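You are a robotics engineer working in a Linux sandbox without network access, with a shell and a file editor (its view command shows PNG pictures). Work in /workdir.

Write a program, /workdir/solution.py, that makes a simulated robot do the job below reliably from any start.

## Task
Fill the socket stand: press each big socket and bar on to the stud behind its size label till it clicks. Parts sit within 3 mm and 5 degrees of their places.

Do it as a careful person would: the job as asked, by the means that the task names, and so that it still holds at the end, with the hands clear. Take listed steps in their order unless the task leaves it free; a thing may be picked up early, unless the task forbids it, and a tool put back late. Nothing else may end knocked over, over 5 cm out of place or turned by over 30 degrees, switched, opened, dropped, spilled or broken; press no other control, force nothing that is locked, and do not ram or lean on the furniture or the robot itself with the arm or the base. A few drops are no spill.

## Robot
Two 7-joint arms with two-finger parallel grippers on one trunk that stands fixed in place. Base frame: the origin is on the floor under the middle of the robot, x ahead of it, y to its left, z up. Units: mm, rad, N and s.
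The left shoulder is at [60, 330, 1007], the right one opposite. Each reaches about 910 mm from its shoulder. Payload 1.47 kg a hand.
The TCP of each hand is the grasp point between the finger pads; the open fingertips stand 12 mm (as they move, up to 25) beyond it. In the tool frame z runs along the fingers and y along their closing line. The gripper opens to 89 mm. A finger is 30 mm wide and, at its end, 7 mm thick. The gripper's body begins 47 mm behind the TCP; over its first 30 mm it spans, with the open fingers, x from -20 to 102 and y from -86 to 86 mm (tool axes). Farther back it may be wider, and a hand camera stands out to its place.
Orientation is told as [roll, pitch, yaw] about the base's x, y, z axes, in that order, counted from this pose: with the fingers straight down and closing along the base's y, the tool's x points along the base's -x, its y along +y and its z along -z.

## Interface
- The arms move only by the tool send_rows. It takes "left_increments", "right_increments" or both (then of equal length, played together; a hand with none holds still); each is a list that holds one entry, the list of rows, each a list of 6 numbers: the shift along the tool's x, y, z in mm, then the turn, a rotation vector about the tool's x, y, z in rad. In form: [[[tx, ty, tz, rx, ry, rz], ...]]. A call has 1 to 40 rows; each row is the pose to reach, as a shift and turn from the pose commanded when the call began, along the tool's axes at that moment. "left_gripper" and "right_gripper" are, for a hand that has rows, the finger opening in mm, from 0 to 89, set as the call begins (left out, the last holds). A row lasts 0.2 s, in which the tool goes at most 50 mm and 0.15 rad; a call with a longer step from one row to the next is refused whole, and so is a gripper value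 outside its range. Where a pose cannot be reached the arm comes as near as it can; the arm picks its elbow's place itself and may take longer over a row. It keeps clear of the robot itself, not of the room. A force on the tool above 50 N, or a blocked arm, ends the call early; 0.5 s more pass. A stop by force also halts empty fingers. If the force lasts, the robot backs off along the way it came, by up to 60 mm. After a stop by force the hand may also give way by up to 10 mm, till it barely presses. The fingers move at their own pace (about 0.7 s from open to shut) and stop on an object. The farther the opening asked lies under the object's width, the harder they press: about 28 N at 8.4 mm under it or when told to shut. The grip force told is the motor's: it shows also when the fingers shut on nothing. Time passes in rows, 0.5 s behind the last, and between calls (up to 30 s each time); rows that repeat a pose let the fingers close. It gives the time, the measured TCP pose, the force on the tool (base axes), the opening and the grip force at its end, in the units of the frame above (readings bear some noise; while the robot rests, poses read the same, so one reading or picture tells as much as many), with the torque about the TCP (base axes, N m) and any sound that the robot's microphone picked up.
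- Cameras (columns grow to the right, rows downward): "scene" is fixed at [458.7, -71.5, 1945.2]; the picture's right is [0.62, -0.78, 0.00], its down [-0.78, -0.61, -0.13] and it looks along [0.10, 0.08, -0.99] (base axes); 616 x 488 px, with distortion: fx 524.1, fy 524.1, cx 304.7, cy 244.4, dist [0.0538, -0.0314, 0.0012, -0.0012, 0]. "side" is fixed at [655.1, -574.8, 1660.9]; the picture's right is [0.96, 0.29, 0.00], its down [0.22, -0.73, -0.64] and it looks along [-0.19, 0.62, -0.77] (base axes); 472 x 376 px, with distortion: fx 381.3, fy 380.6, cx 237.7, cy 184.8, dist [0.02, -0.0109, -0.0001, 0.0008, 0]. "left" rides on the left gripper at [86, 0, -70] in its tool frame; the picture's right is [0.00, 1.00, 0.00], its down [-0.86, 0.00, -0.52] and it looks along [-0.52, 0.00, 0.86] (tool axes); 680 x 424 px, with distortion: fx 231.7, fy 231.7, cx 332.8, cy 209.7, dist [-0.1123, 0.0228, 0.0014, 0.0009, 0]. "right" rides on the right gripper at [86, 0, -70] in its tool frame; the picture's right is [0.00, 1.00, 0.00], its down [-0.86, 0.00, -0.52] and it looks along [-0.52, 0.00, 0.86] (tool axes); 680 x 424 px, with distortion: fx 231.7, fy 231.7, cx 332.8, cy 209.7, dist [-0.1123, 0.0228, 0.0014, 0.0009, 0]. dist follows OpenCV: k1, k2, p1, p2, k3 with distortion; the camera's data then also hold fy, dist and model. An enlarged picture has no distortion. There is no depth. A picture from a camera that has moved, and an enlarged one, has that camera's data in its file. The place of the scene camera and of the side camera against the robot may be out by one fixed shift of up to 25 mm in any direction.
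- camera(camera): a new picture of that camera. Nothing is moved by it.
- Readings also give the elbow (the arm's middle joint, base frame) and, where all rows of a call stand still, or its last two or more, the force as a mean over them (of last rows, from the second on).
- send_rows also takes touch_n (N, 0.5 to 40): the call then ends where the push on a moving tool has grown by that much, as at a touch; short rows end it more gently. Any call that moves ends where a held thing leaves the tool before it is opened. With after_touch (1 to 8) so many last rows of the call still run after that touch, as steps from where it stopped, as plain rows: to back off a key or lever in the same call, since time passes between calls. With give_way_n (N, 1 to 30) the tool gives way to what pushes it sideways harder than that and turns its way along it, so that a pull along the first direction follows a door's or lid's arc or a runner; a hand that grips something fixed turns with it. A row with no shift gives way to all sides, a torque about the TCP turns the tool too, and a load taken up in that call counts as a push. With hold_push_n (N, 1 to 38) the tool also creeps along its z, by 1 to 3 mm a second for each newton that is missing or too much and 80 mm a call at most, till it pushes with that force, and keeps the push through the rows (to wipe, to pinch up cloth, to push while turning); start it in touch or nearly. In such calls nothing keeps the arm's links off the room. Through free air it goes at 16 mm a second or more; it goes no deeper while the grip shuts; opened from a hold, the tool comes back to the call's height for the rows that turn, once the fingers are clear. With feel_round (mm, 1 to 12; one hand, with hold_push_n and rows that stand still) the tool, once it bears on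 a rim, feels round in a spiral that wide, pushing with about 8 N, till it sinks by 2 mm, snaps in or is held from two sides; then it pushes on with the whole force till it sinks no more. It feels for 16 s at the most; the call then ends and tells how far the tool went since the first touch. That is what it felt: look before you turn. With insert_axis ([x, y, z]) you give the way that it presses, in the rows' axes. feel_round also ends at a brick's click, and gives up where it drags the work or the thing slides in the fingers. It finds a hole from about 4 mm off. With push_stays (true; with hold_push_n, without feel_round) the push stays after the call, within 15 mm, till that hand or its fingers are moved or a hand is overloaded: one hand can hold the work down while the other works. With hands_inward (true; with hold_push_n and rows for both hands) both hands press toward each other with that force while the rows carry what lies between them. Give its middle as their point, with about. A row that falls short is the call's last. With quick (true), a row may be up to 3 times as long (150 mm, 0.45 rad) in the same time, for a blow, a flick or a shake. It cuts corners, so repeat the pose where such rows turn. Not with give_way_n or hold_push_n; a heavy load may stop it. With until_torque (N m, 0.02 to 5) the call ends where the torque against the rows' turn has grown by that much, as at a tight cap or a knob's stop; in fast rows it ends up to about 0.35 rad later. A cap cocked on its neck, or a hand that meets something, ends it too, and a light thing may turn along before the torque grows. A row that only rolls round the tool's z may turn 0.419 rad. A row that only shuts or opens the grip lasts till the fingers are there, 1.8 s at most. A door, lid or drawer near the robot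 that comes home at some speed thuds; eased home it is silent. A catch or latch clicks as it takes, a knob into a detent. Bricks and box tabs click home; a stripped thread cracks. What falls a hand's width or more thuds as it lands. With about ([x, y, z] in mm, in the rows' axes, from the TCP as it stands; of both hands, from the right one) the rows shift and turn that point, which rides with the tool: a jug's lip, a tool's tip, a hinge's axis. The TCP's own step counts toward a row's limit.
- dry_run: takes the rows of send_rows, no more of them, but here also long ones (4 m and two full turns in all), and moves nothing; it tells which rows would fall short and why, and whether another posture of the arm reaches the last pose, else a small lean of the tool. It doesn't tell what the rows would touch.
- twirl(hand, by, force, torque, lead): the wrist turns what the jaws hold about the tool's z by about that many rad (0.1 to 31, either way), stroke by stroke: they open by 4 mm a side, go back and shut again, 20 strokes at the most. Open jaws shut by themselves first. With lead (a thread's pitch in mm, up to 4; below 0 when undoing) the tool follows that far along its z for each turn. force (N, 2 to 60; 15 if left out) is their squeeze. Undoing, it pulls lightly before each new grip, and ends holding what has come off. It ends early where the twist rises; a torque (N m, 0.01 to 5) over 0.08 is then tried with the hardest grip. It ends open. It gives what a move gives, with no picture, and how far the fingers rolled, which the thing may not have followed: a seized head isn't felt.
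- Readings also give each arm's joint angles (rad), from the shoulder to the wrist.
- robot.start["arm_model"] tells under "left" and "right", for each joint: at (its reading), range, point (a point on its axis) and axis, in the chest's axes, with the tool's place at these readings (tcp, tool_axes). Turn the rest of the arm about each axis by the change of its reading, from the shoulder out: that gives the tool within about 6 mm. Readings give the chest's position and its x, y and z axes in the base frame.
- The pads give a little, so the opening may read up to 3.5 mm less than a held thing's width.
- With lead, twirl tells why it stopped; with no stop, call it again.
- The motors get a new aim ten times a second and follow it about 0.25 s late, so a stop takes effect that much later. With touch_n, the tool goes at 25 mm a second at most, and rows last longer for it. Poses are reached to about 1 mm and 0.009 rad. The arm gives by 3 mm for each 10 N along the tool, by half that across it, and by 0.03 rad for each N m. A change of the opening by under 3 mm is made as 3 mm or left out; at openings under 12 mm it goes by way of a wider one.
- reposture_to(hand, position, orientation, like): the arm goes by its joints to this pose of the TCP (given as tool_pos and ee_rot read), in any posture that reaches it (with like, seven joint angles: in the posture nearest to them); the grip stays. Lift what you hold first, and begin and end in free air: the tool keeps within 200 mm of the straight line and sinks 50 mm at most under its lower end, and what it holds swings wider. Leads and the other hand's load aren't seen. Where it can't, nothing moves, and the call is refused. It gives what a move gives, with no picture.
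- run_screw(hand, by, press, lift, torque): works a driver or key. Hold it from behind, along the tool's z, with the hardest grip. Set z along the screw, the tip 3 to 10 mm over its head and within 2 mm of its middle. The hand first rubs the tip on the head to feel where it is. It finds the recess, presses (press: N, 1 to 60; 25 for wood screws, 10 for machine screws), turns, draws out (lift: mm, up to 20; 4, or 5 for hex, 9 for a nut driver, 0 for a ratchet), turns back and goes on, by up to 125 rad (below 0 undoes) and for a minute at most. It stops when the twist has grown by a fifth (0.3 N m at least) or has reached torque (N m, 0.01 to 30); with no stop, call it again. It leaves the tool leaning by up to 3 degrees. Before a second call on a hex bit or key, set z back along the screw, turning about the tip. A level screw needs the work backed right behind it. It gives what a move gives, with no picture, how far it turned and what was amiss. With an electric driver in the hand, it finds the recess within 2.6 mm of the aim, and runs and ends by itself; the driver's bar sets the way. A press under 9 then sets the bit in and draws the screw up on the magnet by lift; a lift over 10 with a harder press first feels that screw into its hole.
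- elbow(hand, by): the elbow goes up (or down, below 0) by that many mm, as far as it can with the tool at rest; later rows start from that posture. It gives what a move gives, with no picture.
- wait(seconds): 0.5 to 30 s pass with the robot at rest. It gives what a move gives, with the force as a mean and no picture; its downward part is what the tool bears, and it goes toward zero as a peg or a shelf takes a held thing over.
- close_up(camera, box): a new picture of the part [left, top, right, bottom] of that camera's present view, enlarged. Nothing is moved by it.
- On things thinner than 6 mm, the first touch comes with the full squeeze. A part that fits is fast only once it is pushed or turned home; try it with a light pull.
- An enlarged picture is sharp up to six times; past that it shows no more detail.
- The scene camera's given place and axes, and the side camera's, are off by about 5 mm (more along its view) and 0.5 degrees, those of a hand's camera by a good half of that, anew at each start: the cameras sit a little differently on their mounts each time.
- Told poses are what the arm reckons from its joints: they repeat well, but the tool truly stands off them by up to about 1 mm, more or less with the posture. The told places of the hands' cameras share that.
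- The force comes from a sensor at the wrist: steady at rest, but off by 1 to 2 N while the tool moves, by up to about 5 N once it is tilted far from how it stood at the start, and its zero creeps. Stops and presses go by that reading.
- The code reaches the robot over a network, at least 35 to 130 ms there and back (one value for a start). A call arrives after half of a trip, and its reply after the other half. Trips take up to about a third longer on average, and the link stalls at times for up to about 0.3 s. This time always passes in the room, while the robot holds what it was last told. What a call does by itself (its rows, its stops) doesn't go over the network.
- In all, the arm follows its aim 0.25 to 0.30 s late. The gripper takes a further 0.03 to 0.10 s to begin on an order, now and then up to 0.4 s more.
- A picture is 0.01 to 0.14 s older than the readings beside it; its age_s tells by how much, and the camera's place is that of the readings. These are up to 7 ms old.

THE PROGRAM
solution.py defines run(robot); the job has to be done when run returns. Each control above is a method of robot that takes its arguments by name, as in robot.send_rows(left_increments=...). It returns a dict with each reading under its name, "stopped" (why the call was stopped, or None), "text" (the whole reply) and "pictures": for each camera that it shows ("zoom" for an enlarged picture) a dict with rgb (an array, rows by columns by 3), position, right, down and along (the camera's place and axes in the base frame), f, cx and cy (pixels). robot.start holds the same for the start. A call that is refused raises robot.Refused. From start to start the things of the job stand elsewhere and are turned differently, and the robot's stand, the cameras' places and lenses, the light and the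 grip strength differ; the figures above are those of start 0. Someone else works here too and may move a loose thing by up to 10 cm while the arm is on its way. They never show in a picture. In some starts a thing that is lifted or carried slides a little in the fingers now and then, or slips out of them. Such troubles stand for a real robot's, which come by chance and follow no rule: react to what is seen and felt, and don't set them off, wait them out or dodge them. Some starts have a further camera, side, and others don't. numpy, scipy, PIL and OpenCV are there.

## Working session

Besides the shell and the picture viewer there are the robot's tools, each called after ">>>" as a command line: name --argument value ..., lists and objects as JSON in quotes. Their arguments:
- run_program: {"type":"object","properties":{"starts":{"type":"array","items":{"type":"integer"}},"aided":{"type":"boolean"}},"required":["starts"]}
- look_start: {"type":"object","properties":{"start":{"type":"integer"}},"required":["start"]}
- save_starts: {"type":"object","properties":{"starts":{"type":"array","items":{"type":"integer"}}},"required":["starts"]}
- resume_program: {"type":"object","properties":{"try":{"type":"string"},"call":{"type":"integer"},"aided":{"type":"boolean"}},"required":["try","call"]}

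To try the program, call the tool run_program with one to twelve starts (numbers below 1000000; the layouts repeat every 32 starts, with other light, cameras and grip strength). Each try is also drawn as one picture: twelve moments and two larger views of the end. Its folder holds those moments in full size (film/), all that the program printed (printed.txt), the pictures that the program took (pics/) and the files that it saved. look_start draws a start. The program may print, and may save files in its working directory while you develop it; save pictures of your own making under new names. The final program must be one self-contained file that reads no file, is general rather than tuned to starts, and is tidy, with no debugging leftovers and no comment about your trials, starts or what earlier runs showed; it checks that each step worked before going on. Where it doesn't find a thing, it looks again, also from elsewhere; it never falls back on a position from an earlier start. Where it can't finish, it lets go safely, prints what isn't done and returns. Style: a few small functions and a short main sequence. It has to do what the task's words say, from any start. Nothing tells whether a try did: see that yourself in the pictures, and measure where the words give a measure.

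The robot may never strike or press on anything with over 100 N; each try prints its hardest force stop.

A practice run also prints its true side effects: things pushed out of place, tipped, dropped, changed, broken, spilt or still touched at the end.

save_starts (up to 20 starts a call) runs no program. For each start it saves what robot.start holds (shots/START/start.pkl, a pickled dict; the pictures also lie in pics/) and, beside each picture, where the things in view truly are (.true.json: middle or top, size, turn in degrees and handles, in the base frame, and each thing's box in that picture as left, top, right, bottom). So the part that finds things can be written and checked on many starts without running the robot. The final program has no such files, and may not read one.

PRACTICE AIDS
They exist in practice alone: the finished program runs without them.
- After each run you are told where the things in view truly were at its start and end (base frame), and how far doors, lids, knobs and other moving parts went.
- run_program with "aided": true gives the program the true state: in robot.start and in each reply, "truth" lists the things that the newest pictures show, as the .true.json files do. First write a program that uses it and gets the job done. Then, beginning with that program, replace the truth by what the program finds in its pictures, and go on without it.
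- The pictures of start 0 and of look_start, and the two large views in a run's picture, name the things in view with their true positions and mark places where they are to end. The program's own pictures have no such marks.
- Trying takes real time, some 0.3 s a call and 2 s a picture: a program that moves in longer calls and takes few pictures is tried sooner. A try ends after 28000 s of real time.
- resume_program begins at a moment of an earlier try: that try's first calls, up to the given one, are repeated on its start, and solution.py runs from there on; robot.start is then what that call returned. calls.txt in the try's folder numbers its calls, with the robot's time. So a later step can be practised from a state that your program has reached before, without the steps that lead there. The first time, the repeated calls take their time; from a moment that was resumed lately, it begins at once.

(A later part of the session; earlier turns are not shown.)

```bash
cd /workdir; cat src/d_job.py
```

```text
# ---------------------------------------------------------------- knowing where things are

CLEAR = 190         # this far over the bench, an empty hand passes over everything


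class Cell:
    """The two arms and what is known of the bench, the stand and the parts."""

    def __init__(self, robot):
        self.robot, self.parts = robot, socket_set()
        self.arms = [Arm(robot, 'left'), Arm(robot, 'right')]
        self.bench = 900.           # a first guess of its height; measured at the stand
        self.clutter = None         # a map of other things' heights
        self.room = None            # a map of how far it is to the bench's edge or to anything uneven
        self.peril = None           # a map of how unwise it is to carry a part over each place
        self.first_views = None     # the first pictures of the bench
        self.ground = None          # where those showed nothing but bench and parts
        self.random = np.random.default_rng(0)

    def waiting(self):
        return [part for part in self.parts if not part.seated]

    def known(self):
        return [part for part in self.parts if part.foot is not None]

    def missing(self):
        return [part for part in self.waiting() if part.foot is None]

    def stud(self, arm, part):
        return placed(arm.stand, [*part.stud, SEAT_Z])

    def terrain(self, arm, without=None):
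        """All that stands in the way, but for one part. The longer that has waited, the less margin clutter gets."""
        heights = cv2.erode(self.clutter, disc(4 * without.waited if without else 0))
        for height, half, middle in [(LABEL_Z, STAND_HALF, (0, 0)), *((RAIL_Z, (175, 11), (0, row)) for row in ROWS),
                                     *((SEAT_Z, (12, 12), part.stud) for part in self.parts)]:
            corners = outline(arm.stand, half, middle)
            cv2.fillConvexPoly(heights, np.int32(corners[:, :2] - CORNER)[:, ::-1].copy(), height)
        columns = [(self.stud(arm, part), 8, STUD_Z) for part in self.parts if part is not without or part.astray]
        columns += [(self.stud(arm, part), part.radius, SEAT_Z + part.length) for part in self.parts if part.seated]
        for part in self.waiting():
            if part.foot is not None and part is not without:
                columns += [(point, part.radius, point[2] - self.bench + (6 if part.on_end else part.radius))
                            for point in core(part, part.foot, part.axis)]
        for point, radius, height in sorted(columns, key=lambda column: column[2]):
            cv2.circle(heights, np.int32((point[:2] - CORNER).round())[::-1].tolist(), round(radius), round(height), -1)
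        return Terrain(heights, self.peril, self.bench)

    def travel(self, arm, goal, gap):
        """Takes an empty hand to a pose, over all that stands in the way."""
        points = np.vstack([hand_points(gap), hand_points(arm.opening())])
        level = self.terrain(arm).levels(arm, np.linspace(arm.pose, goal, 80), points).max()
        arm.rise(level)
        arm.go([raised(goal, max(level - goal[2], 0)), goal], gap=gap)

    def make_room(self, arm=None):
        """Parks every other arm, and this one too if it is cramped."""
        for other in self.arms:
            if other.cramped() or other is not arm and np.abs(other.pose - other.rest).max() > 5:
                other.park(self.bench + CLEAR)


def calibrate(cell, arm, near):
    """Finds the stand and the error of the hand's camera together, from the labels seen from four sides."""
    cell.make_room(arm)
    bearing, views, frames = arm.bearing(near) + cell.random.uniform(-6, 6), [], []
    for turn, pitch, back in ((-90, 0, 170), (0, 25, 40), (0, 45, 170), (90, 0, 170)):
        arm.go(np.r_[near[:3] - back * heading(bearing) + 175 * UP, bearing + turn, pitch], gap=89)
        views.append(arm.look(near[:3] - 30 * heading(bearing), 1.6))
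        _, near = rough_stand(views[-1], cell.parts, near, 45, near[3] + np.arange(-6, 7))
        frames.append(near)
    arm.wood = bench_colour(views, near)
    views = [View(view.picture, arm.mount, arm.wood) for view in views]
    found = np.r_[arm.mount, near]
    for _ in range(6):      # each fit tells better where to look for the labels
        found, misfit = fit_camera(views, cell.parts, frames, found)
        frames = [found[6:]] * len(views)
    if misfit > 1:
        raise Setback('the views of the stand do not agree')
    arm.mount, arm.stand = found[:6], found[6:]


def find_stand(cell):
    """Finds the stand from above, or failing that with a hand's camera, and then exactly with each hand."""
    cell.make_room()
    middle = np.array([580, 0, cell.bench])
    for arm in [None, *cell.arms]:
        if arm is None:
            view = View(cell.robot.camera(camera='scene')['pictures']['scene'])
        else:
            cell.make_room(arm)
            arm.go(eye_poses([middle + (-60, arm.shoulder[1] / 3, 420)], [0], 35), gap=89)
            view = arm.look(middle, 1)
        fit, near = rough_stand(view, cell.parts, middle, 300, range(0, 360, 4))
        if fit > .4:
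            break
    else:
        raise Setback('the stand is not seen')
    for arm in cell.arms:
        calibrate(cell, arm, near)
    cell.bench = np.mean([arm.stand[2] for arm in cell.arms])


def sight_stand(cell, arm, views, reach):
    """The stand's frame as these views put it, within reach of where it was."""
    _, near = max((rough_stand(view, cell.parts, arm.stand, reach, arm.stand[3] + np.arange(-reach, reach + 1, 9) / 3)
                   for view in views), key=lambda found: found[0])
    if np.linalg.norm(outline(near, STAND_HALF) - outline(arm.stand, STAND_HALF), axis=1).min() < 5:
        near = arm.stand
    seen = [(view, pairs) for view in views for pairs in [find_labels(view, cell.parts, near, 5)] if pairs]

    def errors(x):
        return np.concatenate([(x - near) * (.1, .1, 9, 1), *(label_errors(view, pairs, x) for view, pairs in seen)])

    return least_squares(errors, near, loss='soft_l1', f_scale=.3).x


def sweep(cell, arm, shift):
    """Pictures of an arm's half of the bench, each place from several sides."""
    cell.make_room(arm)
    arm.rise(cell.bench + CLEAR)
    views, side = [], np.sign(arm.shoulder[1])
    for x, pitch, across in ((450, 16, (90, 270, 450)), (700, 28, (450, 270, 90)), (580, 20, (90, 270, 450))):
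        for y in across:
            pose = eye_poses([(x + shift[0], y * side + shift[1], cell.bench + 340)], [0], pitch)[0]
            arm.go(pose, gap=89)
            views.append(arm.look(pose[:3] + tool_axes(pose) @ (38, 0, 227), 1.7))
    return views


def bench_grid(cell):
    return lattice(*(corner + np.arange(1.5, size, 4) for corner, size in zip(CORNER, MAP_SIZE)), [cell.bench])[:, :, 0]


def on_stand(cell, points):
    stand = cell.arms[0].stand
    within = (points - stand[:3]) @ heading(stand[3] + np.array([0, 90])).T
    return (np.abs(within) < np.array(STAND_HALF) + 6).all(-1)


def likely_places(views, kind, grid, allowed, most):
    """Where, on a level grid, the views agree on a small patch of that kind."""
    like = cv2.blur(overhead(views, kind, grid, 1.5), (3, 3))
    like = cv2.morphologyEx(like, cv2.MORPH_TOPHAT, np.ones((11, 11))) * allowed
    return grid[like > max(.06, np.sort(like, None)[-most])]


def assign(cell, found, astray):
    """Gives each missing part the best of its sightings that does not run into another part."""
    def trust(part, foot, axis):
        doubts = sum(np.linalg.norm(foot - place) < 15 for place in part.doubted)
        return (.75 if astray or axis[2] < .7 else 1) * .65 ** doubts

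    found = [(score * trust(*sighting), *sighting) for score, *sighting in found]
    for score, part, foot, axis in sorted(found, key=lambda f: -f[0] * (.7 if f[1].colour == 'white' else 1)):
        taken = any(overlap((part, foot, axis), (other, other.foot, other.axis)) for other in cell.known())
        if score > .2 and part.foot is None and not taken:
            part.foot, part.axis, part.astray = foot, axis, astray


def find_on_bench(cell, views):
    """Looks for the missing parts standing or lying on the open bench."""
    grid, found = bench_grid(cell), []
    allowed = ~on_stand(cell, grid) & (cv2.blur(overhead(views, 'bench', grid), (19, 19)) > .3)
    if cell.ground is not None:
        allowed &= cell.ground
    tops = {length: likely_places(views, 'metal', grid + length * UP, allowed, 2500)[:, :2]
            for length in {part.length for part in cell.missing()}}
    for part in cell.missing():
        bands = likely_places(views, part.colour, grid + 1.7 * part.radius * UP, allowed, 2500)[:, :2]
        on_end = [standing(part, tops[part.length], cell.bench, upright) for upright in (True, False)]
        for spots in (*on_end, lying(part, bands, cell.bench)):
            found += sightings(views, part, spots, (2, 2, 1.5, 1.5, 1.5), 3)
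    assign(cell, found, False)


def find_astray(cell, views):
    """Looks on and against the stand, by what is new there, for parts that have fallen in any way."""
    stand = cell.arms[0].stand
    grid = placed(stand, lattice(np.arange(-250, 251, 4), np.arange(-130, 131, 4), [0])[:, :, 0])
    changes = [Change(view, first, cell.known()) for view, first in zip(views, cell.first_views)
               if view.shows(grid[15:-15, 15:-15]).any()]

    def busiest(heights, above):
        places = np.vstack([grid + height * UP for height in heights])
        busy = overhead(changes, 'new', places + above * UP)
        return places.reshape(-1, 3)[np.argsort(busy, None)[-1200:]]

    found, fallen = [], combine(busiest(range(12, 56, 6), 8), range(0, 360, 15), (-15, 0, 15, 40))
    levels = BAND + np.array([LABEL_Z, SEAT_Z, 26, STUD_Z, SEAT_Z + 38])
    for part in cell.missing():
        upright = np.vstack([placed(stand, combine([part.stud], levels)), busiest(levels, part.length - BAND)])
        plain = replace(part, colour='metal') if part.colour == 'black' else part   # black is lost against a stud
        for model, spots in ((plain, combine(upright, [0], [90])), (part, fallen)):
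            seen = sightings(changes, model, spots, (2, 2, 1.5, 1.5, 1.2, 1.2), 4)
            found += [(score, part, foot, axis) for score, _, foot, axis in seen]
    assign(cell, found, True)


def peril(edge, room, stand):
    """Round parts are best kept from loose things and the bench's edge, and behind the stand, which would stop them."""
    behind = np.maximum(edge - look_up(edge, stand) + STAND_HALF[1] + 10, 0)
    return 40 * np.exp(-behind / 25) + 7 * np.exp(-edge / 180) + 10 * (room < 30)


def map_bench(cell, views):
    """Maps the other things on the bench, and how much flat room there is round each place."""
    grid = bench_grid(cell)
    known = on_stand(cell, grid)
    for part in cell.known():
        known |= np.linalg.norm(grid[..., None, :2] - core(part, part.foot, part.axis)[:, :2], axis=-1).min(-1) < 30
    bare = overhead(views, 'bench', grid)
    hull = cv2.convexHull(cv2.findNonZero(cv2.erode(np.uint8(bare > .8), disc(4))))
    top = cv2.dilate(cv2.fillConvexPoly(np.zeros(bare.shape, np.uint8), hull, 1), disc(3))
    things = cv2.erode(top & ~known & (overhead(views, 'bench', grid + 15 * UP) < .3), disc(4))
    cell.clutter = 60 * cv2.dilate(things, disc(8)).repeat(4, 0).repeat(4, 1)
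    flat = np.uint8(known | (bare > .45))
    edge = 4 * distances(cv2.erode(top, disc(3))).repeat(4, 0).repeat(4, 1)
    cell.room = np.minimum(edge, 4 * distances(flat).repeat(4, 0).repeat(4, 1) + 8)
    cell.peril = peril(edge, cell.room, cell.arms[0].stand)
    if cell.ground is None and not cell.missing():
        cell.ground = cv2.erode(cv2.morphologyEx(flat, cv2.MORPH_CLOSE, disc(4)), disc(2)) > 0


def survey(cell):
    """Finds the stand anew, and every part that is not yet on it; looks again from elsewhere for any it misses."""
    views = []
    for arm in cell.arms[::-1]:
        views += sweep(cell, arm, (0, 0))
        if cell.first_views:
            arm.stand = sight_stand(cell, arm, views[-9:], 108)
        for view in views[-9:]:
            view.corners = view.project(outline(arm.stand, STAND_HALF) + LABEL_Z * UP)
    cell.first_views = cell.first_views or list(views)
    for part in cell.parts:
        part.foot, part.axis = cell.stud(cell.arms[0], part) if part.seated else None, UP
    find_on_bench(cell, views)
    if cell.missing():
        find_astray(cell, views)
    if cell.missing():
        for part in cell.missing():
            part.doubted.clear()
        views += [view for arm in cell.arms for view in sweep(cell, arm, cell.random.uniform(-70, 50, 2))]
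        find_on_bench(cell, views)
    map_bench(cell, views)


def around(part, like, bench, reach, step):
    """Spots of a part that rests near the place of another, and in the same way."""
    places = lattice(*[np.arange(-reach, reach + 1, step)] * 2).reshape(-1, 2) + (like.foot + BAND * like.axis)[:2]
    if like.on_end:
        return standing(part, places, bench, like.upright)
    return lying(part, places, bench, azimuth(like.axis) + np.arange(-2, 3) * reach)


def viewpoints(cell, arm, part):
    """Three poses for a close look at a part, the best first."""
    turns = np.arange(0, 360, 20)
    eyes = part.foot + (160 if part.on_end else 60) * heading(turns) + 285 * UP
    poses = eye_poses(eyes, arm.bearing(eyes), 30 - 15 * np.cos(np.radians(turns - arm.bearing(eyes))))
    costs = arm.strain(poses) + np.linalg.norm(poses[:, :3] - arm.pose[:3], axis=1) / 300
    terrain = cell.terrain(arm, part)
    for side in (-50, 0, 50):
        costs += 5 * terrain.hides(eyes, part.foot + 8 * UP + part.radius * heading(turns + side))
    return poses[np.argsort(costs)[[0, 3, 6]]]


def inspect(cell, part):
    """Takes a close look at a part: is it there, and how is its square turned? Gives the part that it proves to be."""
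    arm = min(cell.arms, key=lambda arm: np.linalg.norm(arm.shoulder - part.foot))
    cell.make_room(arm)
    part.doubted.append(part.foot)
    for pose in viewpoints(cell, arm, part):
        cell.travel(arm, pose, 89)
        view = arm.look(part.foot + part.axis * part.length / 2, 3.2 if part.length > 100 else 4)
        found = [seen for other in cell.waiting() for seen in
                 sightings([view], other, around(other, part, cell.bench, 12, 3), (2, 1.5, 1, .8, .7, .7), 1)]
        score, other, foot, axis = max(found, key=lambda f: f[0] * (1.2 if f[1] is part else 1), default=(0,) * 4)
        if score < .25:
            continue
        yaw, sure = read_digits(view, other, foot, axis) if part.upright else (0, 1)
        if sure > .7:
            part.doubted.pop()
            part.foot, part.axis, part.astray = other.foot, other.axis, other.astray
            other.foot, other.axis, other.astray, other.yaw = foot, axis, False, yaw
            return other
    raise Setback(f'{part.name} is not where it was')


# ---------------------------------------------------------------- planning
< truncated lines 292-341 >
...ape(-1, 3)
    room = look_up(np.minimum(distances(terrain.heights == 0), cell.room), spots)
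    flat = grip.axis[2] < .7

    def stretch(taker, points, easy=630):
        return np.maximum(np.linalg.norm(points - taker.shoulder, axis=-1) - easy, 0) ** 2 / 3000

    costs = stretch(arm, spots, 540) if flat else stretch(arm, spots, 670 + 2 * grip.pitch) + np.min(
        [stretch(taker, spots) + stretch(taker, cell.stud(taker, part)) for taker in cell.arms], 0)
    costs += np.maximum(70 - room, 0) / 8 + look_up(cell.peril, spots) / 12
    costs += np.linalg.norm(spots - part.foot, axis=1) / 150
    costs[room < part.length / 2 * flat + 25] = np.inf
    best = np.argsort(costs)[np.r_[:80, 80:400:6]]
    yaws = np.tile(np.arange(0, 360, 20), len(best))
    spots, costs = spots[best].repeat(18, 0), costs[best].repeat(18)
    if flat:
        axes = heading(yaws + azimuth(grip.axis))
        spots = spots + part.radius * UP - part.length / 2 * axes
        after = [righting_grasps(replace(part, foot=foot, axis=axis), cell.bench)[0] for foot, axis in zip(spots, axes)]
        costs += np.minimum(rate(arm, terrain, arm.unwound(after), hand_points(2 * part.radius + 12)), 30)
    poses = arm.unwound(grip.poses(spots, yaws))
    costs += rate(arm, terrain, raised(poses, 5), hand_points(grip.width(part) + 12))
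    return poses[costs.argmin()] if np.isfinite(costs.min()) else None


@dataclass
class Way:
    """A way to take a part one step on."""
    cost: float
    arm: Arm
    grasp: np.ndarray
    step: str           # 'seat' it, 'stand' it on the bench or 'lay' it there
    goal: np.ndarray = None


def poor_hold(part, grasps):
    """A cost for pads that would cover little of a lying part's axis, or only the rims of its ends."""
    line = (part.foot + np.arange(3, part.length - 2)[:, None] * part.axis - grasps[:, None, :3]) @ tool_axes(grasps)
    width = Grip.of(part, grasps[0]).width(part)
    beyond = np.max([np.abs(line[..., 0]) - 13, line[..., 2] - fingertip(width) + 2, -10 - line[..., 2]], 0).clip(0)
    if width == part.length:
        return np.where(beyond[:, 0] > .65 * part.rim, np.inf, 1.5 * beyond[:, 0])
    covered = (beyond == 0).sum(1)
    return np.where(covered < 8, np.inf, np.maximum(18 - covered, 0) / 2)


def rated(arm, terrain, part, grasps, costs, step):
    """The grasps as ways to that step, at these costs and what it takes to get the open fingers there."""
    grasps = arm.unwound(grasps)
    costs = costs + rate(arm, terrain, grasps, hand_points(Grip.of(part, grasps[0]).width(part) + spare(part)))
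    for failed in part.fumbled:
        apart = grasps[:, :3] - failed[:3] + (tool_axes(grasps) - tool_axes(failed)) @ (0, 0, 20)
        unlike = np.linalg.norm(apart, axis=1) / 30 + np.abs(wrap(grasps[:, 3] - failed[3], 180)) / 60
        costs += 8 * np.maximum(1 - unlike, 0)
    return [Way(cost, arm, grasp, step) for cost, grasp in zip(costs, grasps) if np.isfinite(cost)]


def lying_ways(cell, arm, terrain, part):
    """Ways to stand a lying part up, and dearer ones, off its middle or shallow if need be, to lay it elsewhere."""
    ways = [] if part.astray else rated(arm, terrain, part, righting_grasps(part, cell.bench), 0, 'stand')
    for turn in range(0, 360, 90 if part.length < 80 else 180):
        play = 9 if turn % 180 else part.length / 2.2 - 5
        options = lattice(range(-30, 61, 15), np.linspace(-play, play, 7), (16, 8, 5, 2)).reshape(-1, 3)
        grasps = np.array([lying_grasp(part, cell.bench, turn, *option) for option in options])
        costs = 7 + 3 * part.relays + turn % 180 / 30 + np.abs(options - (0, 0, 16)) @ (1 / 30, 1 / 6, 1 / 4)
        ways += rated(arm, terrain, part, grasps, costs + poor_hold(part, grasps), 'lay')
    return ways


def overturned_ways(cell, arm, terrain, part):
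    """Ways to lay down a part that stands on its head: those that would stand it there, played backwards."""
    flat = replace(part, foot=(cell.bench + part.radius) * UP, axis=heading(0.))
    grips = [Grip.of(flat, grasp).levelled(True) for grasp in righting_grasps(flat, cell.bench)]
    grasps = [grip.poses(part.foot + part.length * part.axis, range(0, 360, 10)) for grip in grips]
    return rated(arm, terrain, part, np.vstack(grasps), 0, 'lay')


def upright_ways(cell, arm, terrain, part):
    """Ways to take an upright part to its stud, and dearer ones to stand it somewhere better."""
    grasps = upright_grasps(part)
    unseen = terrain.hides(grasps[:, :3] + tool_axes(grasps) @ CAMERA_AT, part.foot + part.length * part.axis)
    picks = rated(arm, terrain, part, grasps, (grasps[:, 4] / 16) ** 2 + 3 * unseen, 'stand')
    ways = [replace(way, cost=way.cost + 10 + 3 * part.relays) for way in picks]
    if picks and not part.astray:
        homes = np.array([stud_poses(arm, arm.stand, part, Grip.of(part, way.grasp)) for way in picks])
        costs = rate(arm, terrain, homes.reshape(-1, 5), hand_points(2 * part.radius + LET_GO_BY)).reshape(-1, 4)
        ways += [Way(way.cost + costs[k, j], arm, way.grasp, 'seat', homes[k, j])
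                 for k, way in enumerate(picks) for j in range(4)]
    return ways


def plan(cell, part):
    """The cheapest way to take a part one step on; dear ones are taken only after it has had to wait."""
    terrains = {arm: cell.terrain(arm, part) for arm in cell.arms}
    ways_for = upright_ways if part.upright else overturned_ways if part.on_end else lying_ways
    ways = [way for arm in cell.arms for way in ways_for(cell, arm, terrains[arm], part)
            if way.cost < 12 + 8 * part.setbacks]
    for _ in range(12):
        if not ways:
            break
        best = min(ways, key=lambda way: way.cost)
        arm, grip = best.arm, Grip.of(part, best.grasp).levelled(best.step != 'lay')
        if best.goal is None:
            best.goal = bench_pose(cell, arm, terrains[arm], part, grip)
        if best.goal is not None:
            cell.make_room(arm)
            route = terrains[arm].low_route(arm, best.grasp, best.goal, grip.points(part))
            if arm.reaches(np.vstack([raised(best.grasp, HOVER), best.grasp, route[:-2:3], route[-2:]])):
                return best
        ways = [way for way in ways
                if (way.arm, way.step) != (arm, best.step) or np.abs(way.grasp - best.grasp)[3:].max() > 8]
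    raise Blocked(f'no clear way to take {part.name}')


# ---------------------------------------------------------------- handling

HANGS = (6.5, 10.5)     # this far above home, a part has found its stud but is turned against it
# Where a part is tried on its stud: shifted along and across the pads, and turned.
PROBES = [(0, 0, 0), (2.5, 0, 0), (-2.5, 0, 0), (0, 2.5, 0), (0, -2.5, 0), (0, 0, 6), (0, 0, -6), (5, 0, 0), (-5, 0, 0)]


def aim(arm, part):
    """Checks from just above a part that it is still there; gives how far off it stands."""
    view = arm.look(part.foot + part.axis * part.length / 2, 2.5)
    if part.on_end:
        seen = sightings([view], part, around(part, part, arm.stand[2], 6, 2), (1.5, 1, .8, .7, .7, .7), 1)
        if seen and seen[0][0] > .18:
            return seen[0][2] - part.foot
    elif not view.like('bench', core(part, part.foot, part.axis)[None]).mean() > .6:
        return np.zeros(3)
    raise Setback(f'{part.name} is gone')


def pick(cell, arm, part, grasp):
    """Closes the fingers on a part and gives how it sits in them."""
    width = Grip.of(part, grasp).width(part)
    cell.travel(arm, raised(grasp, HOVER), width + spare(part))
    off = np.zeros(3) if part.astray else aim(arm, part)
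    grasp, part.foot = grasp + np.r_[off, 0, 0], part.foot + off
    arm.settle()
    part.fumbled.append(grasp)
    arm.go(raised(grasp, HOVER - 10))
    if arm.move(grasp, stride=5, touch_n=5) and arm.pose[2] > grasp[2] + 3:
        raise Setback(f'the fingers met something over {part.name}')
    arm.set_gap(0)
    if not arm.holding():
        part.doubted.append(part.foot)
    if not -4.5 - 2 * (part.radius - part.top_radius) < arm.opening() - width < 2 + 3 * part.astray:
        raise Setback(f'the fingers did not close on {part.name}')
    part.fumbled.clear()
    grip = Grip.of(part, np.r_[arm.measured()[:4], grasp[4]])
    grip.foot[1] = -grip.axis[1] * part.length / 2
    return grip


def carry(cell, arm, part, grip, goal):
    arm.go(cell.terrain(arm, part).low_route(arm, arm.pose, goal, grip.points(part)), stride=20)


def let_go(arm, by):
    arm.set_gap(arm.opening() + by)
    arm.go(raised(arm.pose, HOVER))


def set_down(cell, arm, part, grip, goal):
    """Carries a part to a place on the bench and lets go once it touches."""
    carry(cell, arm, part, grip, raised(goal, 25))
    arm.move(raised(goal, -15), stride=2, touch_n=3)
    turn = Rotation.from_euler('z', goal[3], degrees=True)
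    part.foot, part.axis, part.astray = goal[:3] + turn.apply(grip.foot), turn.apply(grip.axis), False
    let_go(arm, 12)


def push(arm, zero, force, lowest):
    """Presses down step by step, giving way sideways, up to that force or height, or on to the seat after a click."""
    for _ in range(20):
        if arm.force()[2] - zero[2] > (5 if arm.clicked else force) or arm.measured()[2] < lowest:
            break
        arm.move(arm.pose + np.r_[.3 * (arm.force() - zero)[:2], -2.5, 0, 0], stride=1.5)


def relax(arm):
    """Takes the push off."""
    arm.move(raised(arm.pose, arm.measured()[2] - arm.pose[2]))


def enter(arm, pose):
    """Lowers the part towards this pose with less force than would slide it in the fingers; gives the height left.

    A part that hangs on the stud's chamfer is turned to and fro until its square drops in.
    """
    arm.go([raised(arm.pose, pose[2] + 22 - arm.pose[2]), raised(pose, 22)])
    zero = arm.force()
    arm.move(pose, stride=2, touch_n=3)
    push(arm, zero, 7.5, pose[2])
    for turn in (4, -4, 8, -8, 0):
        if not arm.clicked and HANGS[0] < arm.measured()[2] - pose[2] < HANGS[1]:
            arm.go(np.r_[arm.pose[:3], pose[3] + turn, pose[4]])
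            push(arm, zero, 7.5, pose[2])
    return arm.measured()[2] - pose[2], zero


def engage(arm, home):
    """Gets the part over its stud, trying near by where it rests on the top, and pushes as hard as the grip holds."""
    spots = [np.r_[home[:3] + x * heading(home[3]) + y * heading(home[3] + 90), home[3] + turn, home[4]]
             for x, y, turn in PROBES]
    heights = []
    for spot in spots:
        height, zero = enter(arm, spot)
        heights.append(height)
        if arm.clicked or height < max(HANGS[1], max(heights) - 5):
            break
    else:
        height, zero = enter(arm, spots[np.argmin(heights)])
        if height > np.median(heights) - 2.5:
            return False
    push(arm, zero, 21, arm.measured()[2] - min(height + 2, 10))
    relax(arm)
    return True


def press(arm, part, top):
    """Presses on the rim of a part that stands on its stud, with the fingertips; gives whether it is home."""
    edge = tool_axes(arm.pose) @ (-15 * np.sign(round(arm.pose[4] / 10)), 0, 25)
    home = np.r_[top - edge, arm.pose[3:]]
    arm.set_gap(max(2 * part.rim - 9, 3))
    arm.settle()
    arm.go(raised(home, 15))
    zero = arm.force()
    arm.move(raised(home, -4), stride=2, touch_n=3)
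    push(arm, zero, 32, home[2] - 4)
    solid = arm.force()[2] - zero[2] > 30 and abs(arm.measured()[2] - home[2]) < 1.5
    relax(arm)
    arm.move(raised(home, 15), gap=2 * part.radius + LET_GO_BY)
    return arm.clicked or solid


def seat(cell, arm, part, grip, home):
    """Carries a part over its stud, checks the grip and the stud's place there, and presses it on till it clicks."""
    before, opening = arm.look(part.foot, 1.7), arm.opening()
    carry(cell, arm, part, grip, raised(home, 32))
    view = arm.look(cell.stud(arm, part) + 25 * UP, 1.7)
    sunk, sure = slide(before, view, part)
    if not -3 < sunk < 8 or sure < .38 or abs(arm.opening() - opening) > 1.3:
        raise Setback(f'{part.name} has slid in the fingers')
    stand = sight_stand(cell, arm, [view], 0)
    grip = replace(grip, foot=grip.foot - max(sunk, 0) * UP)
    home = min(stud_poses(arm, stand, part, grip), key=lambda pose: abs(pose[3] - home[3]))
    arm.settle()
    arm.clicked = False
    if not engage(arm, home):
        arm.go(raised(arm.pose, 25), stride=5)
        raise Setback(f'{part.name} does not go on its stud')
    let_go(arm, LET_GO_BY)
    part.seated = arm.clicked or press(arm, part, placed(stand, [*part.stud, SEAT_Z + part.length]))
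    if not part.seated:
        raise Setback(f'{part.name} did not click')


def advance(cell, part):
    """Takes a part one step on: on to its stud if it can be, else upright or to a better place."""
    if not part.astray:
        part = inspect(cell, part)
    way = plan(cell, part)
    grip = pick(cell, way.arm, part, way.grasp)
    place = seat if way.step == 'seat' else set_down
    try:
        place(cell, way.arm, part, grip.levelled(way.step != 'lay'), way.goal)
    except Setback:
        if way.arm.holding():
            goal = bench_pose(cell, way.arm, cell.terrain(way.arm, part), part, grip)
            set_down(cell, way.arm, part, grip, way.grasp if goal is None else goal)
        raise
    part.relays = part.relays + 1 if part.upright == (grip.axis[2] > .7) else 0


# ---------------------------------------------------------------- the job

def let_all_go(cell):
    """Sets down whatever is still held, opens the hands and takes them clear."""
    for arm in cell.arms:
        if arm.holding():
            arm.move(raised(arm.pose, cell.bench + 25 - arm.pose[2]), stride=5, touch_n=3)
        if arm.gap == 0:
            arm.set_gap(max(arm.opening() + LET_GO_BY, 30))
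    cell.make_room()


def turn_of(part):
    """Parts that have fallen on the stand come first, then the short ones; those that give trouble come later."""
    return part.length // 50 + .3 * (part.setbacks + part.waited) - 4 * part.astray - .1 * part.upright


def fill(cell):
    """Works through the parts whose places are known, until a setback calls for a new look at the bench."""
    while due := [part for part in cell.known() if not part.seated and part.setbacks < 12 and part.relays < 6]:
        part = min(due, key=turn_of)
        try:
            advance(cell, part)
        except Blocked:
            part.setbacks += 1
            part.waited += 1
        except Setback:
            part.setbacks += 1
            raise


def work(cell):
    if cell.first_views is None:
        find_stand(cell)
    survey(cell)
    fill(cell)


def run(robot):
    cell, fruitless = Cell(robot), 0
    while cell.waiting() and fruitless < 10:
        left = len(cell.waiting())
        for step in (work, let_all_go):
            try:
                step(cell)
            except Exception as trouble:
                print(trouble)
        fruitless = fruitless + 1 if len(cell.waiting()) == left else 0
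    print('Not on their studs:', [part.name for part in cell.waiting()] or 'none')
```

```bash
cd /workdir; sed -n 288,345p src/d_job.py; cat tmp/pl638.py; echo ------; cat tmp/re638.py; echo ------; cat tmp/h40961.py; echo -----; cat tmp/restplan.py; cat tmp/rps.sh
```

```text
    raise Setback(f'{part.name} is not where it was')


# ---------------------------------------------------------------- planning

LET_GO_BY = 6       # how far the fingers open among the parts on the stand
HOVER = 45          # how far over a grasp the hand comes and goes


def spare(part):
    """How much wider than a part the fingers stand on their way down to it; less once it has proved hard to take."""
    return max(12 - 2 * max(part.setbacks - 1, 0), 7)


def upright_grasps(part):
    """Grasps of an upright part, with its rim level with the TCP."""
    place = part.foot + (part.length + 1 - 12 * part.is_bar) * part.axis
    return combine([place], np.arange(0, 360, 5), (0, 10, 20, 30, -10, -20))


def lying_grasp(part, bench, turn, pitch, shift=0, depth=16):
    """The grasp of a lying part, turned so far from its heading, with the fingertips that far below its axis."""
    tip, slant = fingertip(part.length if turn % 180 else 2 * part.radius), np.radians(pitch)
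    yaw = azimuth(part.axis) + turn
    held = part.foot + part.length / (2 if turn % 180 else 2.2) * part.axis + shift * heading(yaw)
    held[2] += shift * heading(yaw) @ part.axis * part.axis[2]
    height = max(bench + 2.5, held[2] - depth) + tip * np.cos(slant) + 15 * abs(np.sin(slant))
    return np.r_[(held - (height - held[2]) * np.tan(slant) * heading(yaw))[:2], height, yaw, pitch]


def righting_grasps(part, bench):
    """The two grasps from which a quarter turn of pitch stands a lying part on its foot."""
    grasps = np.array([lying_grasp(part, bench, turn, pitch) for turn, pitch in ((0, -30), (180, 60))])
    grasps[:, :2] = (part.foot + max(29, part.length / 2 + 7) * part.axis)[:2]
    return grasps


def rate(arm, terrain, poses, points):
    """The cost of each pose for coming down on it from above."""
    costs = np.maximum(arm.strain(poses), arm.strain(raised(poses, HOVER)))
    fine = np.isfinite(costs)
    if fine.any():
        costs[fine] += terrain.crowding(arm, poses[fine], points)
    return costs


def stud_poses(arm, stand, part, grip):
    """The four poses that hold the part home on its stud."""
    return arm.unwound(grip.poses(placed(stand, [*part.stud, SEAT_Z]), stand[3] - grip.turn + np.arange(0, 360, 90)))


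def bench_pose(cell, arm, terrain, part, grip):
    """The best pose for setting a held part down where its next step is easy, or None."""
    spots = lattice(np.arange(300, 800, 20), np.arange(-600, 601, 20), [cell.bench]).reshape(-1, 3)
    room = look_up(np.minimum(distances(terrain.heights == 0), cell.room), spots)
    flat = grip.axis[2] < .7

    def stretch(taker, points, easy=630):
import sys,pickle; sys.path.insert(0,'tmp'); from off import *
d=pickle.load(open('tmp/s638.pkl','rb')); c=mkcell(); c.bench=d['bench']
for a,s in zip(c.arms,d['stands']): a.stand=s
c.clutter,c.room,c.peril=d['clutter'],d['room'],d['peril']
for p,(f,a,s,y) in zip(c.parts,d['parts']): p.foot,p.axis,p.seated,p.astray=f,a,s,y
p=c.parts[4]; p.setbacks=4
print(c.bench,[a.stand for a in c.arms])
for arm in c.arms:
    T=c.terrain(arm,p)
    for turn in (0,90,180,270):
        play=9 if turn%180 else p.length/2.2-5
        for name,options in (('now',lattice(range(-30,61,15),np.linspace(-play,play,7),(16,8,5)).reshape(-1,3)),('dense',lattice(range(-60,61,10),np.linspace(-play-10,play+10,21),(16,12,10,8,6,5,4,3,2)).reshape(-1,3))):
            g=arm.unwound([lying_grasp(p,c.bench,turn,*o) for o in options])
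            pts=hand_points(Grip.of(p,g[0]).width(p)+spare(p)); ov=T.overlaps(arm,g,pts,T.layers[:1])[0]
            ph=poor_hold(p,g); st=np.maximum(arm.strain(g),arm.strain(raised(g,45))); ok=np.isfinite(ph+st)
            k=np.argsort(np.where(ok,ov,99))[:3]
            print(arm.side,turn,name,ok.sum(),' | '.join('%s ov %.1f ph %.1f st %.1f'%(options[i],ov[i],ph[i],st[i]) for i in k if ok[i]))
------
import sys; sys.path.insert(0,'tmp'); from rp import *
import off
F=pics('runs/037_start638984'); S=sweeps(F); c=mkcell(); calib(c,F,np.array([497,23,900,-82.]))
def do(s):
    it=iter([s[:9],s[9:]]*2)
    off.sweep=lambda cell,arm,shift:[View(load(F[n]),arm.mount,arm.wood) for n in next(it)]
    off.survey(c)
do(S[0])
for p in c.parts: p.seated=p.name in('13','14','19')
print([ (p.name,p.foot) for p in c.parts])
for p in c.parts: p.seated=p.name in('13','14','10')
do(S[1]); 
for p in c.waiting(): print(p.name,p.foot,p.axis,p.astray)
p=c.parts[4]; print('centre',p.foot+19*p.axis,azimuth(p.axis))
pickle.dump(dict(stands=[a.stand for a in c.arms],clutter=c.clutter,room=c.room,peril=c.peril,parts=[(p.foot,p.axis,p.seated,p.astray) for p in c.parts],bench=c.bench),open('tmp/s638.pkl','wb'))
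while p.setbacks<12:
    try: w=plan(c,p); print(p.setbacks,w.arm.side,w.grasp,w.cost,w.goal); break
    except Blocked: print('B'); p.setbacks+=1; p.waited+=1
------

def find_stand(cell):
    for arm,x in zip(cell.arms,([-1.1,.6,-.1,0,.2,-.2,536.4,172.8,898.4,-89],[-1,2.8,-4.7,-.2,.1,.2,537.8,174,899.9,-88.9])):
        arm.mount,arm.stand=np.array(x[:6]),np.array(x[6:])
    cell.make_room(); cell.bench=899.2
    for arm in cell.arms: arm.wood=np.float32(WOODS[arm.side])
    for p in cell.parts: p.seated=p.name!='12'
_run2=run
def run(robot):
    robot.start['pictures']={s:robot.camera(camera=s)['pictures'][s] for s in('left','right')}
    _run2(robot)
WOODS={'left': [202.0, 166.0, 122.0], 'right': [194.0, 161.0, 121.0]}
-----
import sys,pickle,glob; sys.path.insert(0,'tmp'); from off import *
import off
cases=[k for f in sorted(glob.glob('tmp/rest?.pkl')) for k in pickle.load(open(f,'rb'))]
c=mkcell(); c.clutter=np.zeros(MAP_SIZE,np.uint8); c.peril=c.clutter
def setup(k):
    i,seated,ctr,hd,sl,stand=k
    for a in c.arms: a.stand=stand
    for j,p in enumerate(c.parts): p.seated=j in seated; p.foot=c.stud(c.arms[0],p) if p.seated else None; p.axis=UP; p.astray=False; p.setbacks=p.waited=0
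    p=c.parts[i]; p.axis=heading(hd+stand[3])*np.cos(np.radians(sl))+UP*np.sin(np.radians(sl)); p.foot=placed(stand,ctr)-p.axis*p.length/2; p.astray=True; p.setbacks=p.waited=4
    return p
def best(p):
    T=c.terrain(c.arms[0],p); f=upright_ways if p.upright else overturned_ways if p.on_end else lying_ways
    return min((w for a in c.arms for w in f(c,a,T,p)),key=lambda w:w.cost,default=None)
if __name__=='__main__':
    res=[]
    for n,k in enumerate(cases[int(sys.argv[2])::2]):
        p=setup(k); w=best(p); res.append((2*n+int(sys.argv[2]),p.name,len(k[1]),k[2].round(),round(wrap(k[3],180)),round(k[4]),w and (round(w.cost),round(abs(wrap(w.grasp[3]-azimuth(p.axis),180))),w.grasp[4])))
    pickle.dump(res,open('tmp/rp_%s_%s.res'%tuple(sys.argv[1:3]),'wb'))
cd /workdir; export OMP_NUM_THREADS=1; python3 tmp/restplan.py $1 0 & python3 tmp/restplan.py $1 1; wait
python3 - <<F
import pickle,numpy as np
r=sorted(pickle.load(open('tmp/rp_$1_0.res','rb'))+pickle.load(open('tmp/rp_$1_1.res','rb')),key=lambda x:x[0])
b=[x for x in r if x[-1] is None]; print('$1',len(b),'blocked of',len(r),'short',sum(x[2]<8 for x in b),'/',sum(x[2]<8 for x in r),'cost>30',sum(x[-1][0]>30 for x in r if x[-1]),'end-to-end',sum(x[-1][1]>45 for x in r if x[-1]))
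if '$2': [print(*x) for x in b]
F
```

```bash
cd /workdir; cat runs/037_start638984/printed.txt; wc -l runs/037_start638984/calls.txt; sed -n 135,175p runs/037_start638984/calls.txt; cat src/z_debug.py; cat tmp/exp_drop.py
```

```text
the right arm was stopped: stopped in row 6 (right hand): the held thing left the tool; the commanded pose is now the measured one
the left arm was stopped: stopped in row 5 (left hand): the held thing left the tool; the commanded pose is now the measured one
the left arm was stopped: stopped in row 7 (left hand): the held thing left the tool; the commanded pose is now the measured one
Not on their studs: ['15']
1216 runs/037_start638984/calls.txt
135 226.5 s send_rows
136 227.9 s send_rows
137 229.3 s send_rows
138 230.5 s send_rows
139 232.3 s send_rows
140 233.8 s send_rows
141 236.2 s send_rows
142 236.3 s close_up
143 238.0 s dry_run
144 240.2 s send_rows
145 240.3 s close_up
146 241.6 s send_rows
147 244.2 s send_rows
148 245.8 s send_rows
149 245.9 s close_up
150 252.2 s send_rows
151 253.8 s send_rows
152 253.9 s close_up
153 257.0 s send_rows
154 258.3 s send_rows
155 259.9 s send_rows
156 263.5 s send_rows
157 266.7 s send_rows
158 266.8 s close_up
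159 268.8 s send_rows
160 268.9 s close_up
161 270.9 s send_rows
162 271.0 s close_up
163 273.6 s send_rows
164 274.5 s elbow
165 274.6 s close_up
166 276.6 s send_rows
167 276.7 s close_up
168 278.8 s send_rows
169 278.8 s close_up
170 280.6 s send_rows
171 280.8 s close_up
172 282.8 s send_rows
173 282.9 s close_up
174 284.9 s send_rows
175 286.0 s elbow


# ---- development logging
import pickle as _pk, time as _tm, traceback as _tb, builtins as _bi, sys as _sys
np.set_printoptions(precision=1,suppress=True,linewidth=200)
_NAMES=['short ten','short twelve','short thirteen','short fourteen','short fifteen','short seventeen','short nineteen','short twenty-two','deep thirteen','deep seventeen','deep nineteen','deep twenty-one','deep twenty-four','short half-inch bar','long half-inch bar']
_SHORT=dict(zip(_NAMES,[p.name for p in socket_set()])); _SHORT['socket stand']='stand'
_lines=[]; _said=[]
def _p(*a): _lines.append(' '.join(map(str,a)))
def print(*a):
    if isinstance(a[0],Exception) and not isinstance(a[0],Setback): _p(_tb.format_exc()); _said.append('ODD '+repr(a[0])[:150])
    _p('!!',*a); _said.append('#%d '%_spy.n+' '.join(map(str,a))[:70])
class _Spy:
    def __init__(s,r): s._r=r; s.start=r.start; s.Refused=r.Refused; s.n=0; s.pics=0; s.clock=0; s.truth={}; s.fresh=set(); s.verbose=False; s.held=None; s.note(r.start); s.lowelbow=2000; s.grip=None
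    def note(s,rep):
        if rep.get('truth'): s.fresh=set()
        for t in rep.get('truth') or []:
            n=_SHORT.get(t['name'].replace(' millimetre socket',''),t['name']); o=s.truth.get(n)
            if o is not None and n!=s.held and (np.linalg.norm(np.subtract(o['centre'],t['centre']))>(1.5 if n=='stand' else 4)): _p('   [truth] %s moved %s -> %s tilt %s yaw %s->%s (call %d)'%(n,o['centre'],t['centre'],t['tilt'],o['yaw'],t['yaw'],s.n))
            s.truth[n]=t; s.fresh.add(n)
    def __getattr__(s,name):
        f=getattr(s._r,name)
        def g(**kw):
            rep=f(**kw); s.n+=1; s.clock=rep.get('clock',s.clock); s.note(rep); s.last=rep
            if name in('close_up','camera'): s.pics+=1
            side='left' if 'left_increments' in kw else 'right'
            if name=='send_rows':
                s.lowelbow=min(s.lowelbow,rep[side+'_elbow'][2])
                if s.verbose or rep.get('heard') or (rep['stopped'] and ('touch_n' not in kw or 'held' in rep['stopped'])): _p('      #%d'%s.n,np.array(rep[side+'_tool_pos']),'F',np.array(rep[side+'_contact_force']),'gap',rep[side+'_finger_gap'],str(rep['stopped'] or '')[:170],rep.get('heard') or '')
                if 'short' in rep['text']: _p('      #%d SHORT'%s.n,[l[:200] for l in rep['text'].split('\n') if 'short' in l],rep[side+'_joint angles'])
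            elif rep.get('heard'): _p('      #%d heard'%s.n,rep['heard'])
            if name=='dry_run' and 'every row is in reach' not in rep['text']: _p('      dry:',rep['text'].strip()[:260].replace('\n',' '))
            return rep
        return g
_spy=None; _log=[]; _cell=[]
def _wrap(name,before=None,after=None,owner=None):
    f=getattr(owner,name) if owner else globals().get(name)
    if f is None: return
    def g(*a,**k):
        if before: before(*a,**k)
        r=f(*a,**k)
        if after: after(r,*a,**k)
        return r
    if owner: setattr(owner,name,g)
    else: globals()[name]=g
def _tr(part):
    t=_spy.truth.get(part.name)
    if t is None or part.foot is None: return ''
    return 'err %s yaw %.1f tilt %s'%(part.foot+part.axis*part.length/2-t['centre'],wrap(part.yaw-t['yaw'],90),t['tilt'])
def _pack(v):
    p={k:x for k,x in v.picture.items() if k!='rgb'}; p['jpg']=cv2.imencode('.png',v.picture['rgb'])[1]; p['mount']=getattr(v,'mount_',np.zeros(6)); p['wood']=getattr(v,'wood_',WOOD); return p
def _looked(v,arm,point,zoom):
    v.mount_=arm.mount.copy(); v.wood_=arm.wood; who=_sys._getframe(2).f_code.co_name
    if who not in('sweep',): _log.append(dict(kind=who,n=_spy.n,view=_pack(v),side=arm.side,stand=arm.stand,pose=arm.measured(),part=_spy.held,truth=dict(_spy.truth),fresh=set(_spy.fresh),grip=_spy.grip,bench=_cell[0].bench,gap=arm.opening()))
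_wrap('look',after=_looked,owner=Arm)
_wrap('__init__',after=lambda r,c,robot:_cell.append(c),owner=Cell)
def _surveyed(r,cell,views):
    _p('survey #%d t=%.0f:'%(_spy.n,_spy.clock),' '.join(p.name+('?' if p.foot is None else '(ASTRAY)' if p.astray else '' if p.upright else '(L)')+';' for p in cell.waiting()))
    for p in cell.waiting():
        t=_spy.truth.get(p.name)
        if t and p.foot is None: _p('   SURVEY MISS',p.name,t['centre'],t['tilt'])
        elif t and np.linalg.norm(p.foot+p.axis*p.length/2-t['centre'])>5: _p('   SURVEY BAD',p.name,_tr(p))
    _log.append(dict(kind='survey',n=_spy.n,views=[_pack(v) for v in views],stands=[a.stand for a in cell.arms],bench=cell.bench,truth=dict(_spy.truth),seated=[p.seated for p in cell.parts]))
    h=cell.terrain(cell.arms[0]).heights; cv2.imwrite('map%d.png'%_spy.n,np.clip(h*2.,0,255).astype(np.uint8)[::-1,::-1])
_wrap('survey',before=lambda cell:setattr(_spy,'held',None))
_wrap('find_stand',after=lambda r,cell,*a:_p('stand',[a.stand for a in cell.arms],'mounts',[a.mount for a in cell.arms],'wood',[a.wood for a in cell.arms]))
_wrap('map_bench',after=_surveyed)
def _insp(cell,part): _p('== %s #%d t=%.0f'%(part.name,_spy.n,_spy.clock),'ASTRAY %s %s %s'%(part.foot,part.axis*100,_tr(part)) if part.astray else ''); _spy.held=None
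def _insp2(r,cell,part): _p('   seen',r.name,r.foot,'' if r.upright else 'lying %.0f'%azimuth(r.axis),_tr(r))
_wrap('inspect',after=_insp2); _wrap('advance',before=_insp)
def _J(arm): return 'J'+str(np.array(arm.reading[arm.side+'_joint angles']))
def _inhand(arm):
    t=_spy.truth.get(_spy.held); m=arm.measured(); g=_spy.grip; part=[p for p in _cell[0].parts if p.name==_spy.held][0]
    if not t: return ''
    c=placed(m[:4],g['foot']+g['axis']*part.length/2)
    return 'INHAND %s t%s y%d'%((np.array(t['centre'])-c)@np.array([heading(m[3]),heading(m[3]+90),UP]).T,t['tilt'],wrap(t['yaw']-m[3]-g['turn'],90).round())
_wrap('plan',after=lambda r,*a:_p('   plan',r.arm.side,r.grasp,'->',r.goal,r.step,'cost %.0f'%r.cost))
def _picked(r,cell,arm,part,g): _spy.held=part.name; _spy.grip=dict(r.__dict__); _p('   picked #%d gap'%_spy.n,arm.opening(),'off',arm.measured()-arm.pose,_inhand(arm),_J(arm))
_wrap('pick',after=_picked)
def _slid(r,b,a,part): _p('   slide',np.array(r[:1]),'%.2f'%r[1]); _log.append(dict(kind='slide',n=_spy.n,foot=part.foot,part=part.name,r=r))
_wrap('slide',after=_slid)
_wrap('sight_stand',after=lambda r,cell,arm,views,reach:_p('   stand',r-arm.stand,'labels',len(find_labels(views[0],cell.parts,arm.stand,4)),'off',arm.measured()-arm.pose,len(views)==1 and _inhand(arm),_J(arm)))
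def _miss(arm):
    t=_spy.truth.get(_spy.held); st=_spy.truth.get('stand'); part=[p for p in _cell[0].parts if p.name==_spy.held][0]
    if not t: return ''
    e=np.array(t['centre'])-placed([*st['centre'][:2],900,arm.stand[3]],[*part.stud,SEAT_Z+part.length/2]); m=arm.pose
    return 'TRUE %s t%s y%d'%(e@np.array([heading(m[3]),heading(m[3]+90),UP]).T,t['tilt'],wrap(t['yaw']-arm.stand[3],90).round())
_wrap('enter',after=lambda r,arm,pose:_p('   enter h %.1f'%r[0],'F',arm.force()-r[1],arm.clicked,_miss(arm)))
_wrap('push',before=lambda *a:setattr(_spy,'verbose',True),after=lambda *a:setattr(_spy,'verbose',False))
_wrap('engage',after=lambda r,arm,home:_p('   ENGAGED',_spy.held,r,'click',arm.clicked,'pitch %.0f depth %.1f'%(home[4],arm.measured()[2]-home[2]),_miss(arm)))
_wrap('press',before=lambda arm,part,top:_p('   before press',_miss(arm)),after=lambda r,arm,part,top:(_p('   PRESSED',part.name,r,'click',arm.clicked,_miss(arm)),_said.append('press %s %s'%(part.name,arm.clicked))))
_wrap('let_go',before=lambda arm,by:_p('   let go F',arm.force(),arm.measured(),_J(arm)))
_wrap('lift_elbow',before=lambda arm:abs(arm.joints()[2])>.8 and _p('   elbow',arm.side,_J(arm),arm.pose),after=lambda r,arm:abs(arm.joints()[2])>.7 and _p('   elbow ->',_J(arm)),owner=Arm)
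_wrap('cramped',after=lambda r,arm:r and _p('   cramped',arm.side,_J(arm)),owner=Arm)
_plan=plan
def plan(cell,part):
    try: return _plan(cell,part)
    except Blocked: _p('   BLOCKED',part.name); _said.append('B '+part.name); raise
_run=run
def run(robot):
    global _spy
    _spy=_Spy(robot); t0=_tm.process_time()
    try: _run(_spy)
    except Exception: _p(_tb.format_exc()); _said.append('CRASH '+_tb.format_exc()[-200:])
    if _spy.truth:
        _spy.held=None; _spy.camera(camera='scene'); st=_spy.truth['stand']; yaw=_cell[0].arms[0].stand[3]; fr=[*st['centre'][:2],900,yaw+wrap(st['yaw']-yaw,180)]; bad=[]
        for p in socket_set():
            t=_spy.truth[p.name]; e=np.array(t['centre'])-placed(fr,[*p.stud,SEAT_Z+p.length/2])
            if np.hypot(*e[:2])>3.5 or abs(e[2])>1.1 or t['tilt']>2: bad.append('%s %s t%s'%(p.name,e.round(),t['tilt']))
        _said.append('VERDICT '+('ALL SEATED' if not bad else '; '.join(bad)))
    _said.append('calls %d pics %d clock %.0f cpu %.0f elbow %.0f MB %d'%(_spy.n,_spy.pics,_spy.clock,_tm.process_time()-t0,_spy.lowelbow,__import__('resource').getrusage(0).ru_maxrss/1024))
    _bi.print(' | '.join(_said[-12:])); open('dbg.txt','w').write('\n'.join(_lines+_said[-2:])+'\n')
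    _pk.dump(_log,open('log.pkl','wb'))

_rng=None; _dropped={}
_carry=carry
def carry(cell,arm,part,grip,goal):
    global _rng
    if _rng is None: _rng=np.random.default_rng(int(abs(arm.stand[0])*100)); _dropped['at']=int(_rng.integers(2)); _dropped['n']=0
    if _sys._getframe(1).f_code.co_name=='seat' and part.name not in _dropped:
        _dropped[part.name]=False; _dropped['n']+=1
        if _dropped['n']%2==_dropped['at']:
            route=steps(cell.terrain(arm,part).low_route(arm,arm.pose,goal,grip.points(part)),5,3)
            over=np.flatnonzero(on_stand(cell,route[:,:3])); at=over[_rng.integers(len(over))]
            arm.go(route[:at+1][::-4][::-1],stride=22); _p('   DROP',part.name,route[at]); arm.move(route[at],gap=arm.opening()+4); _dropped[part.name]=True
            raise Setback('dropped '+part.name)
    _carry(cell,arm,part,grip,goal)
```

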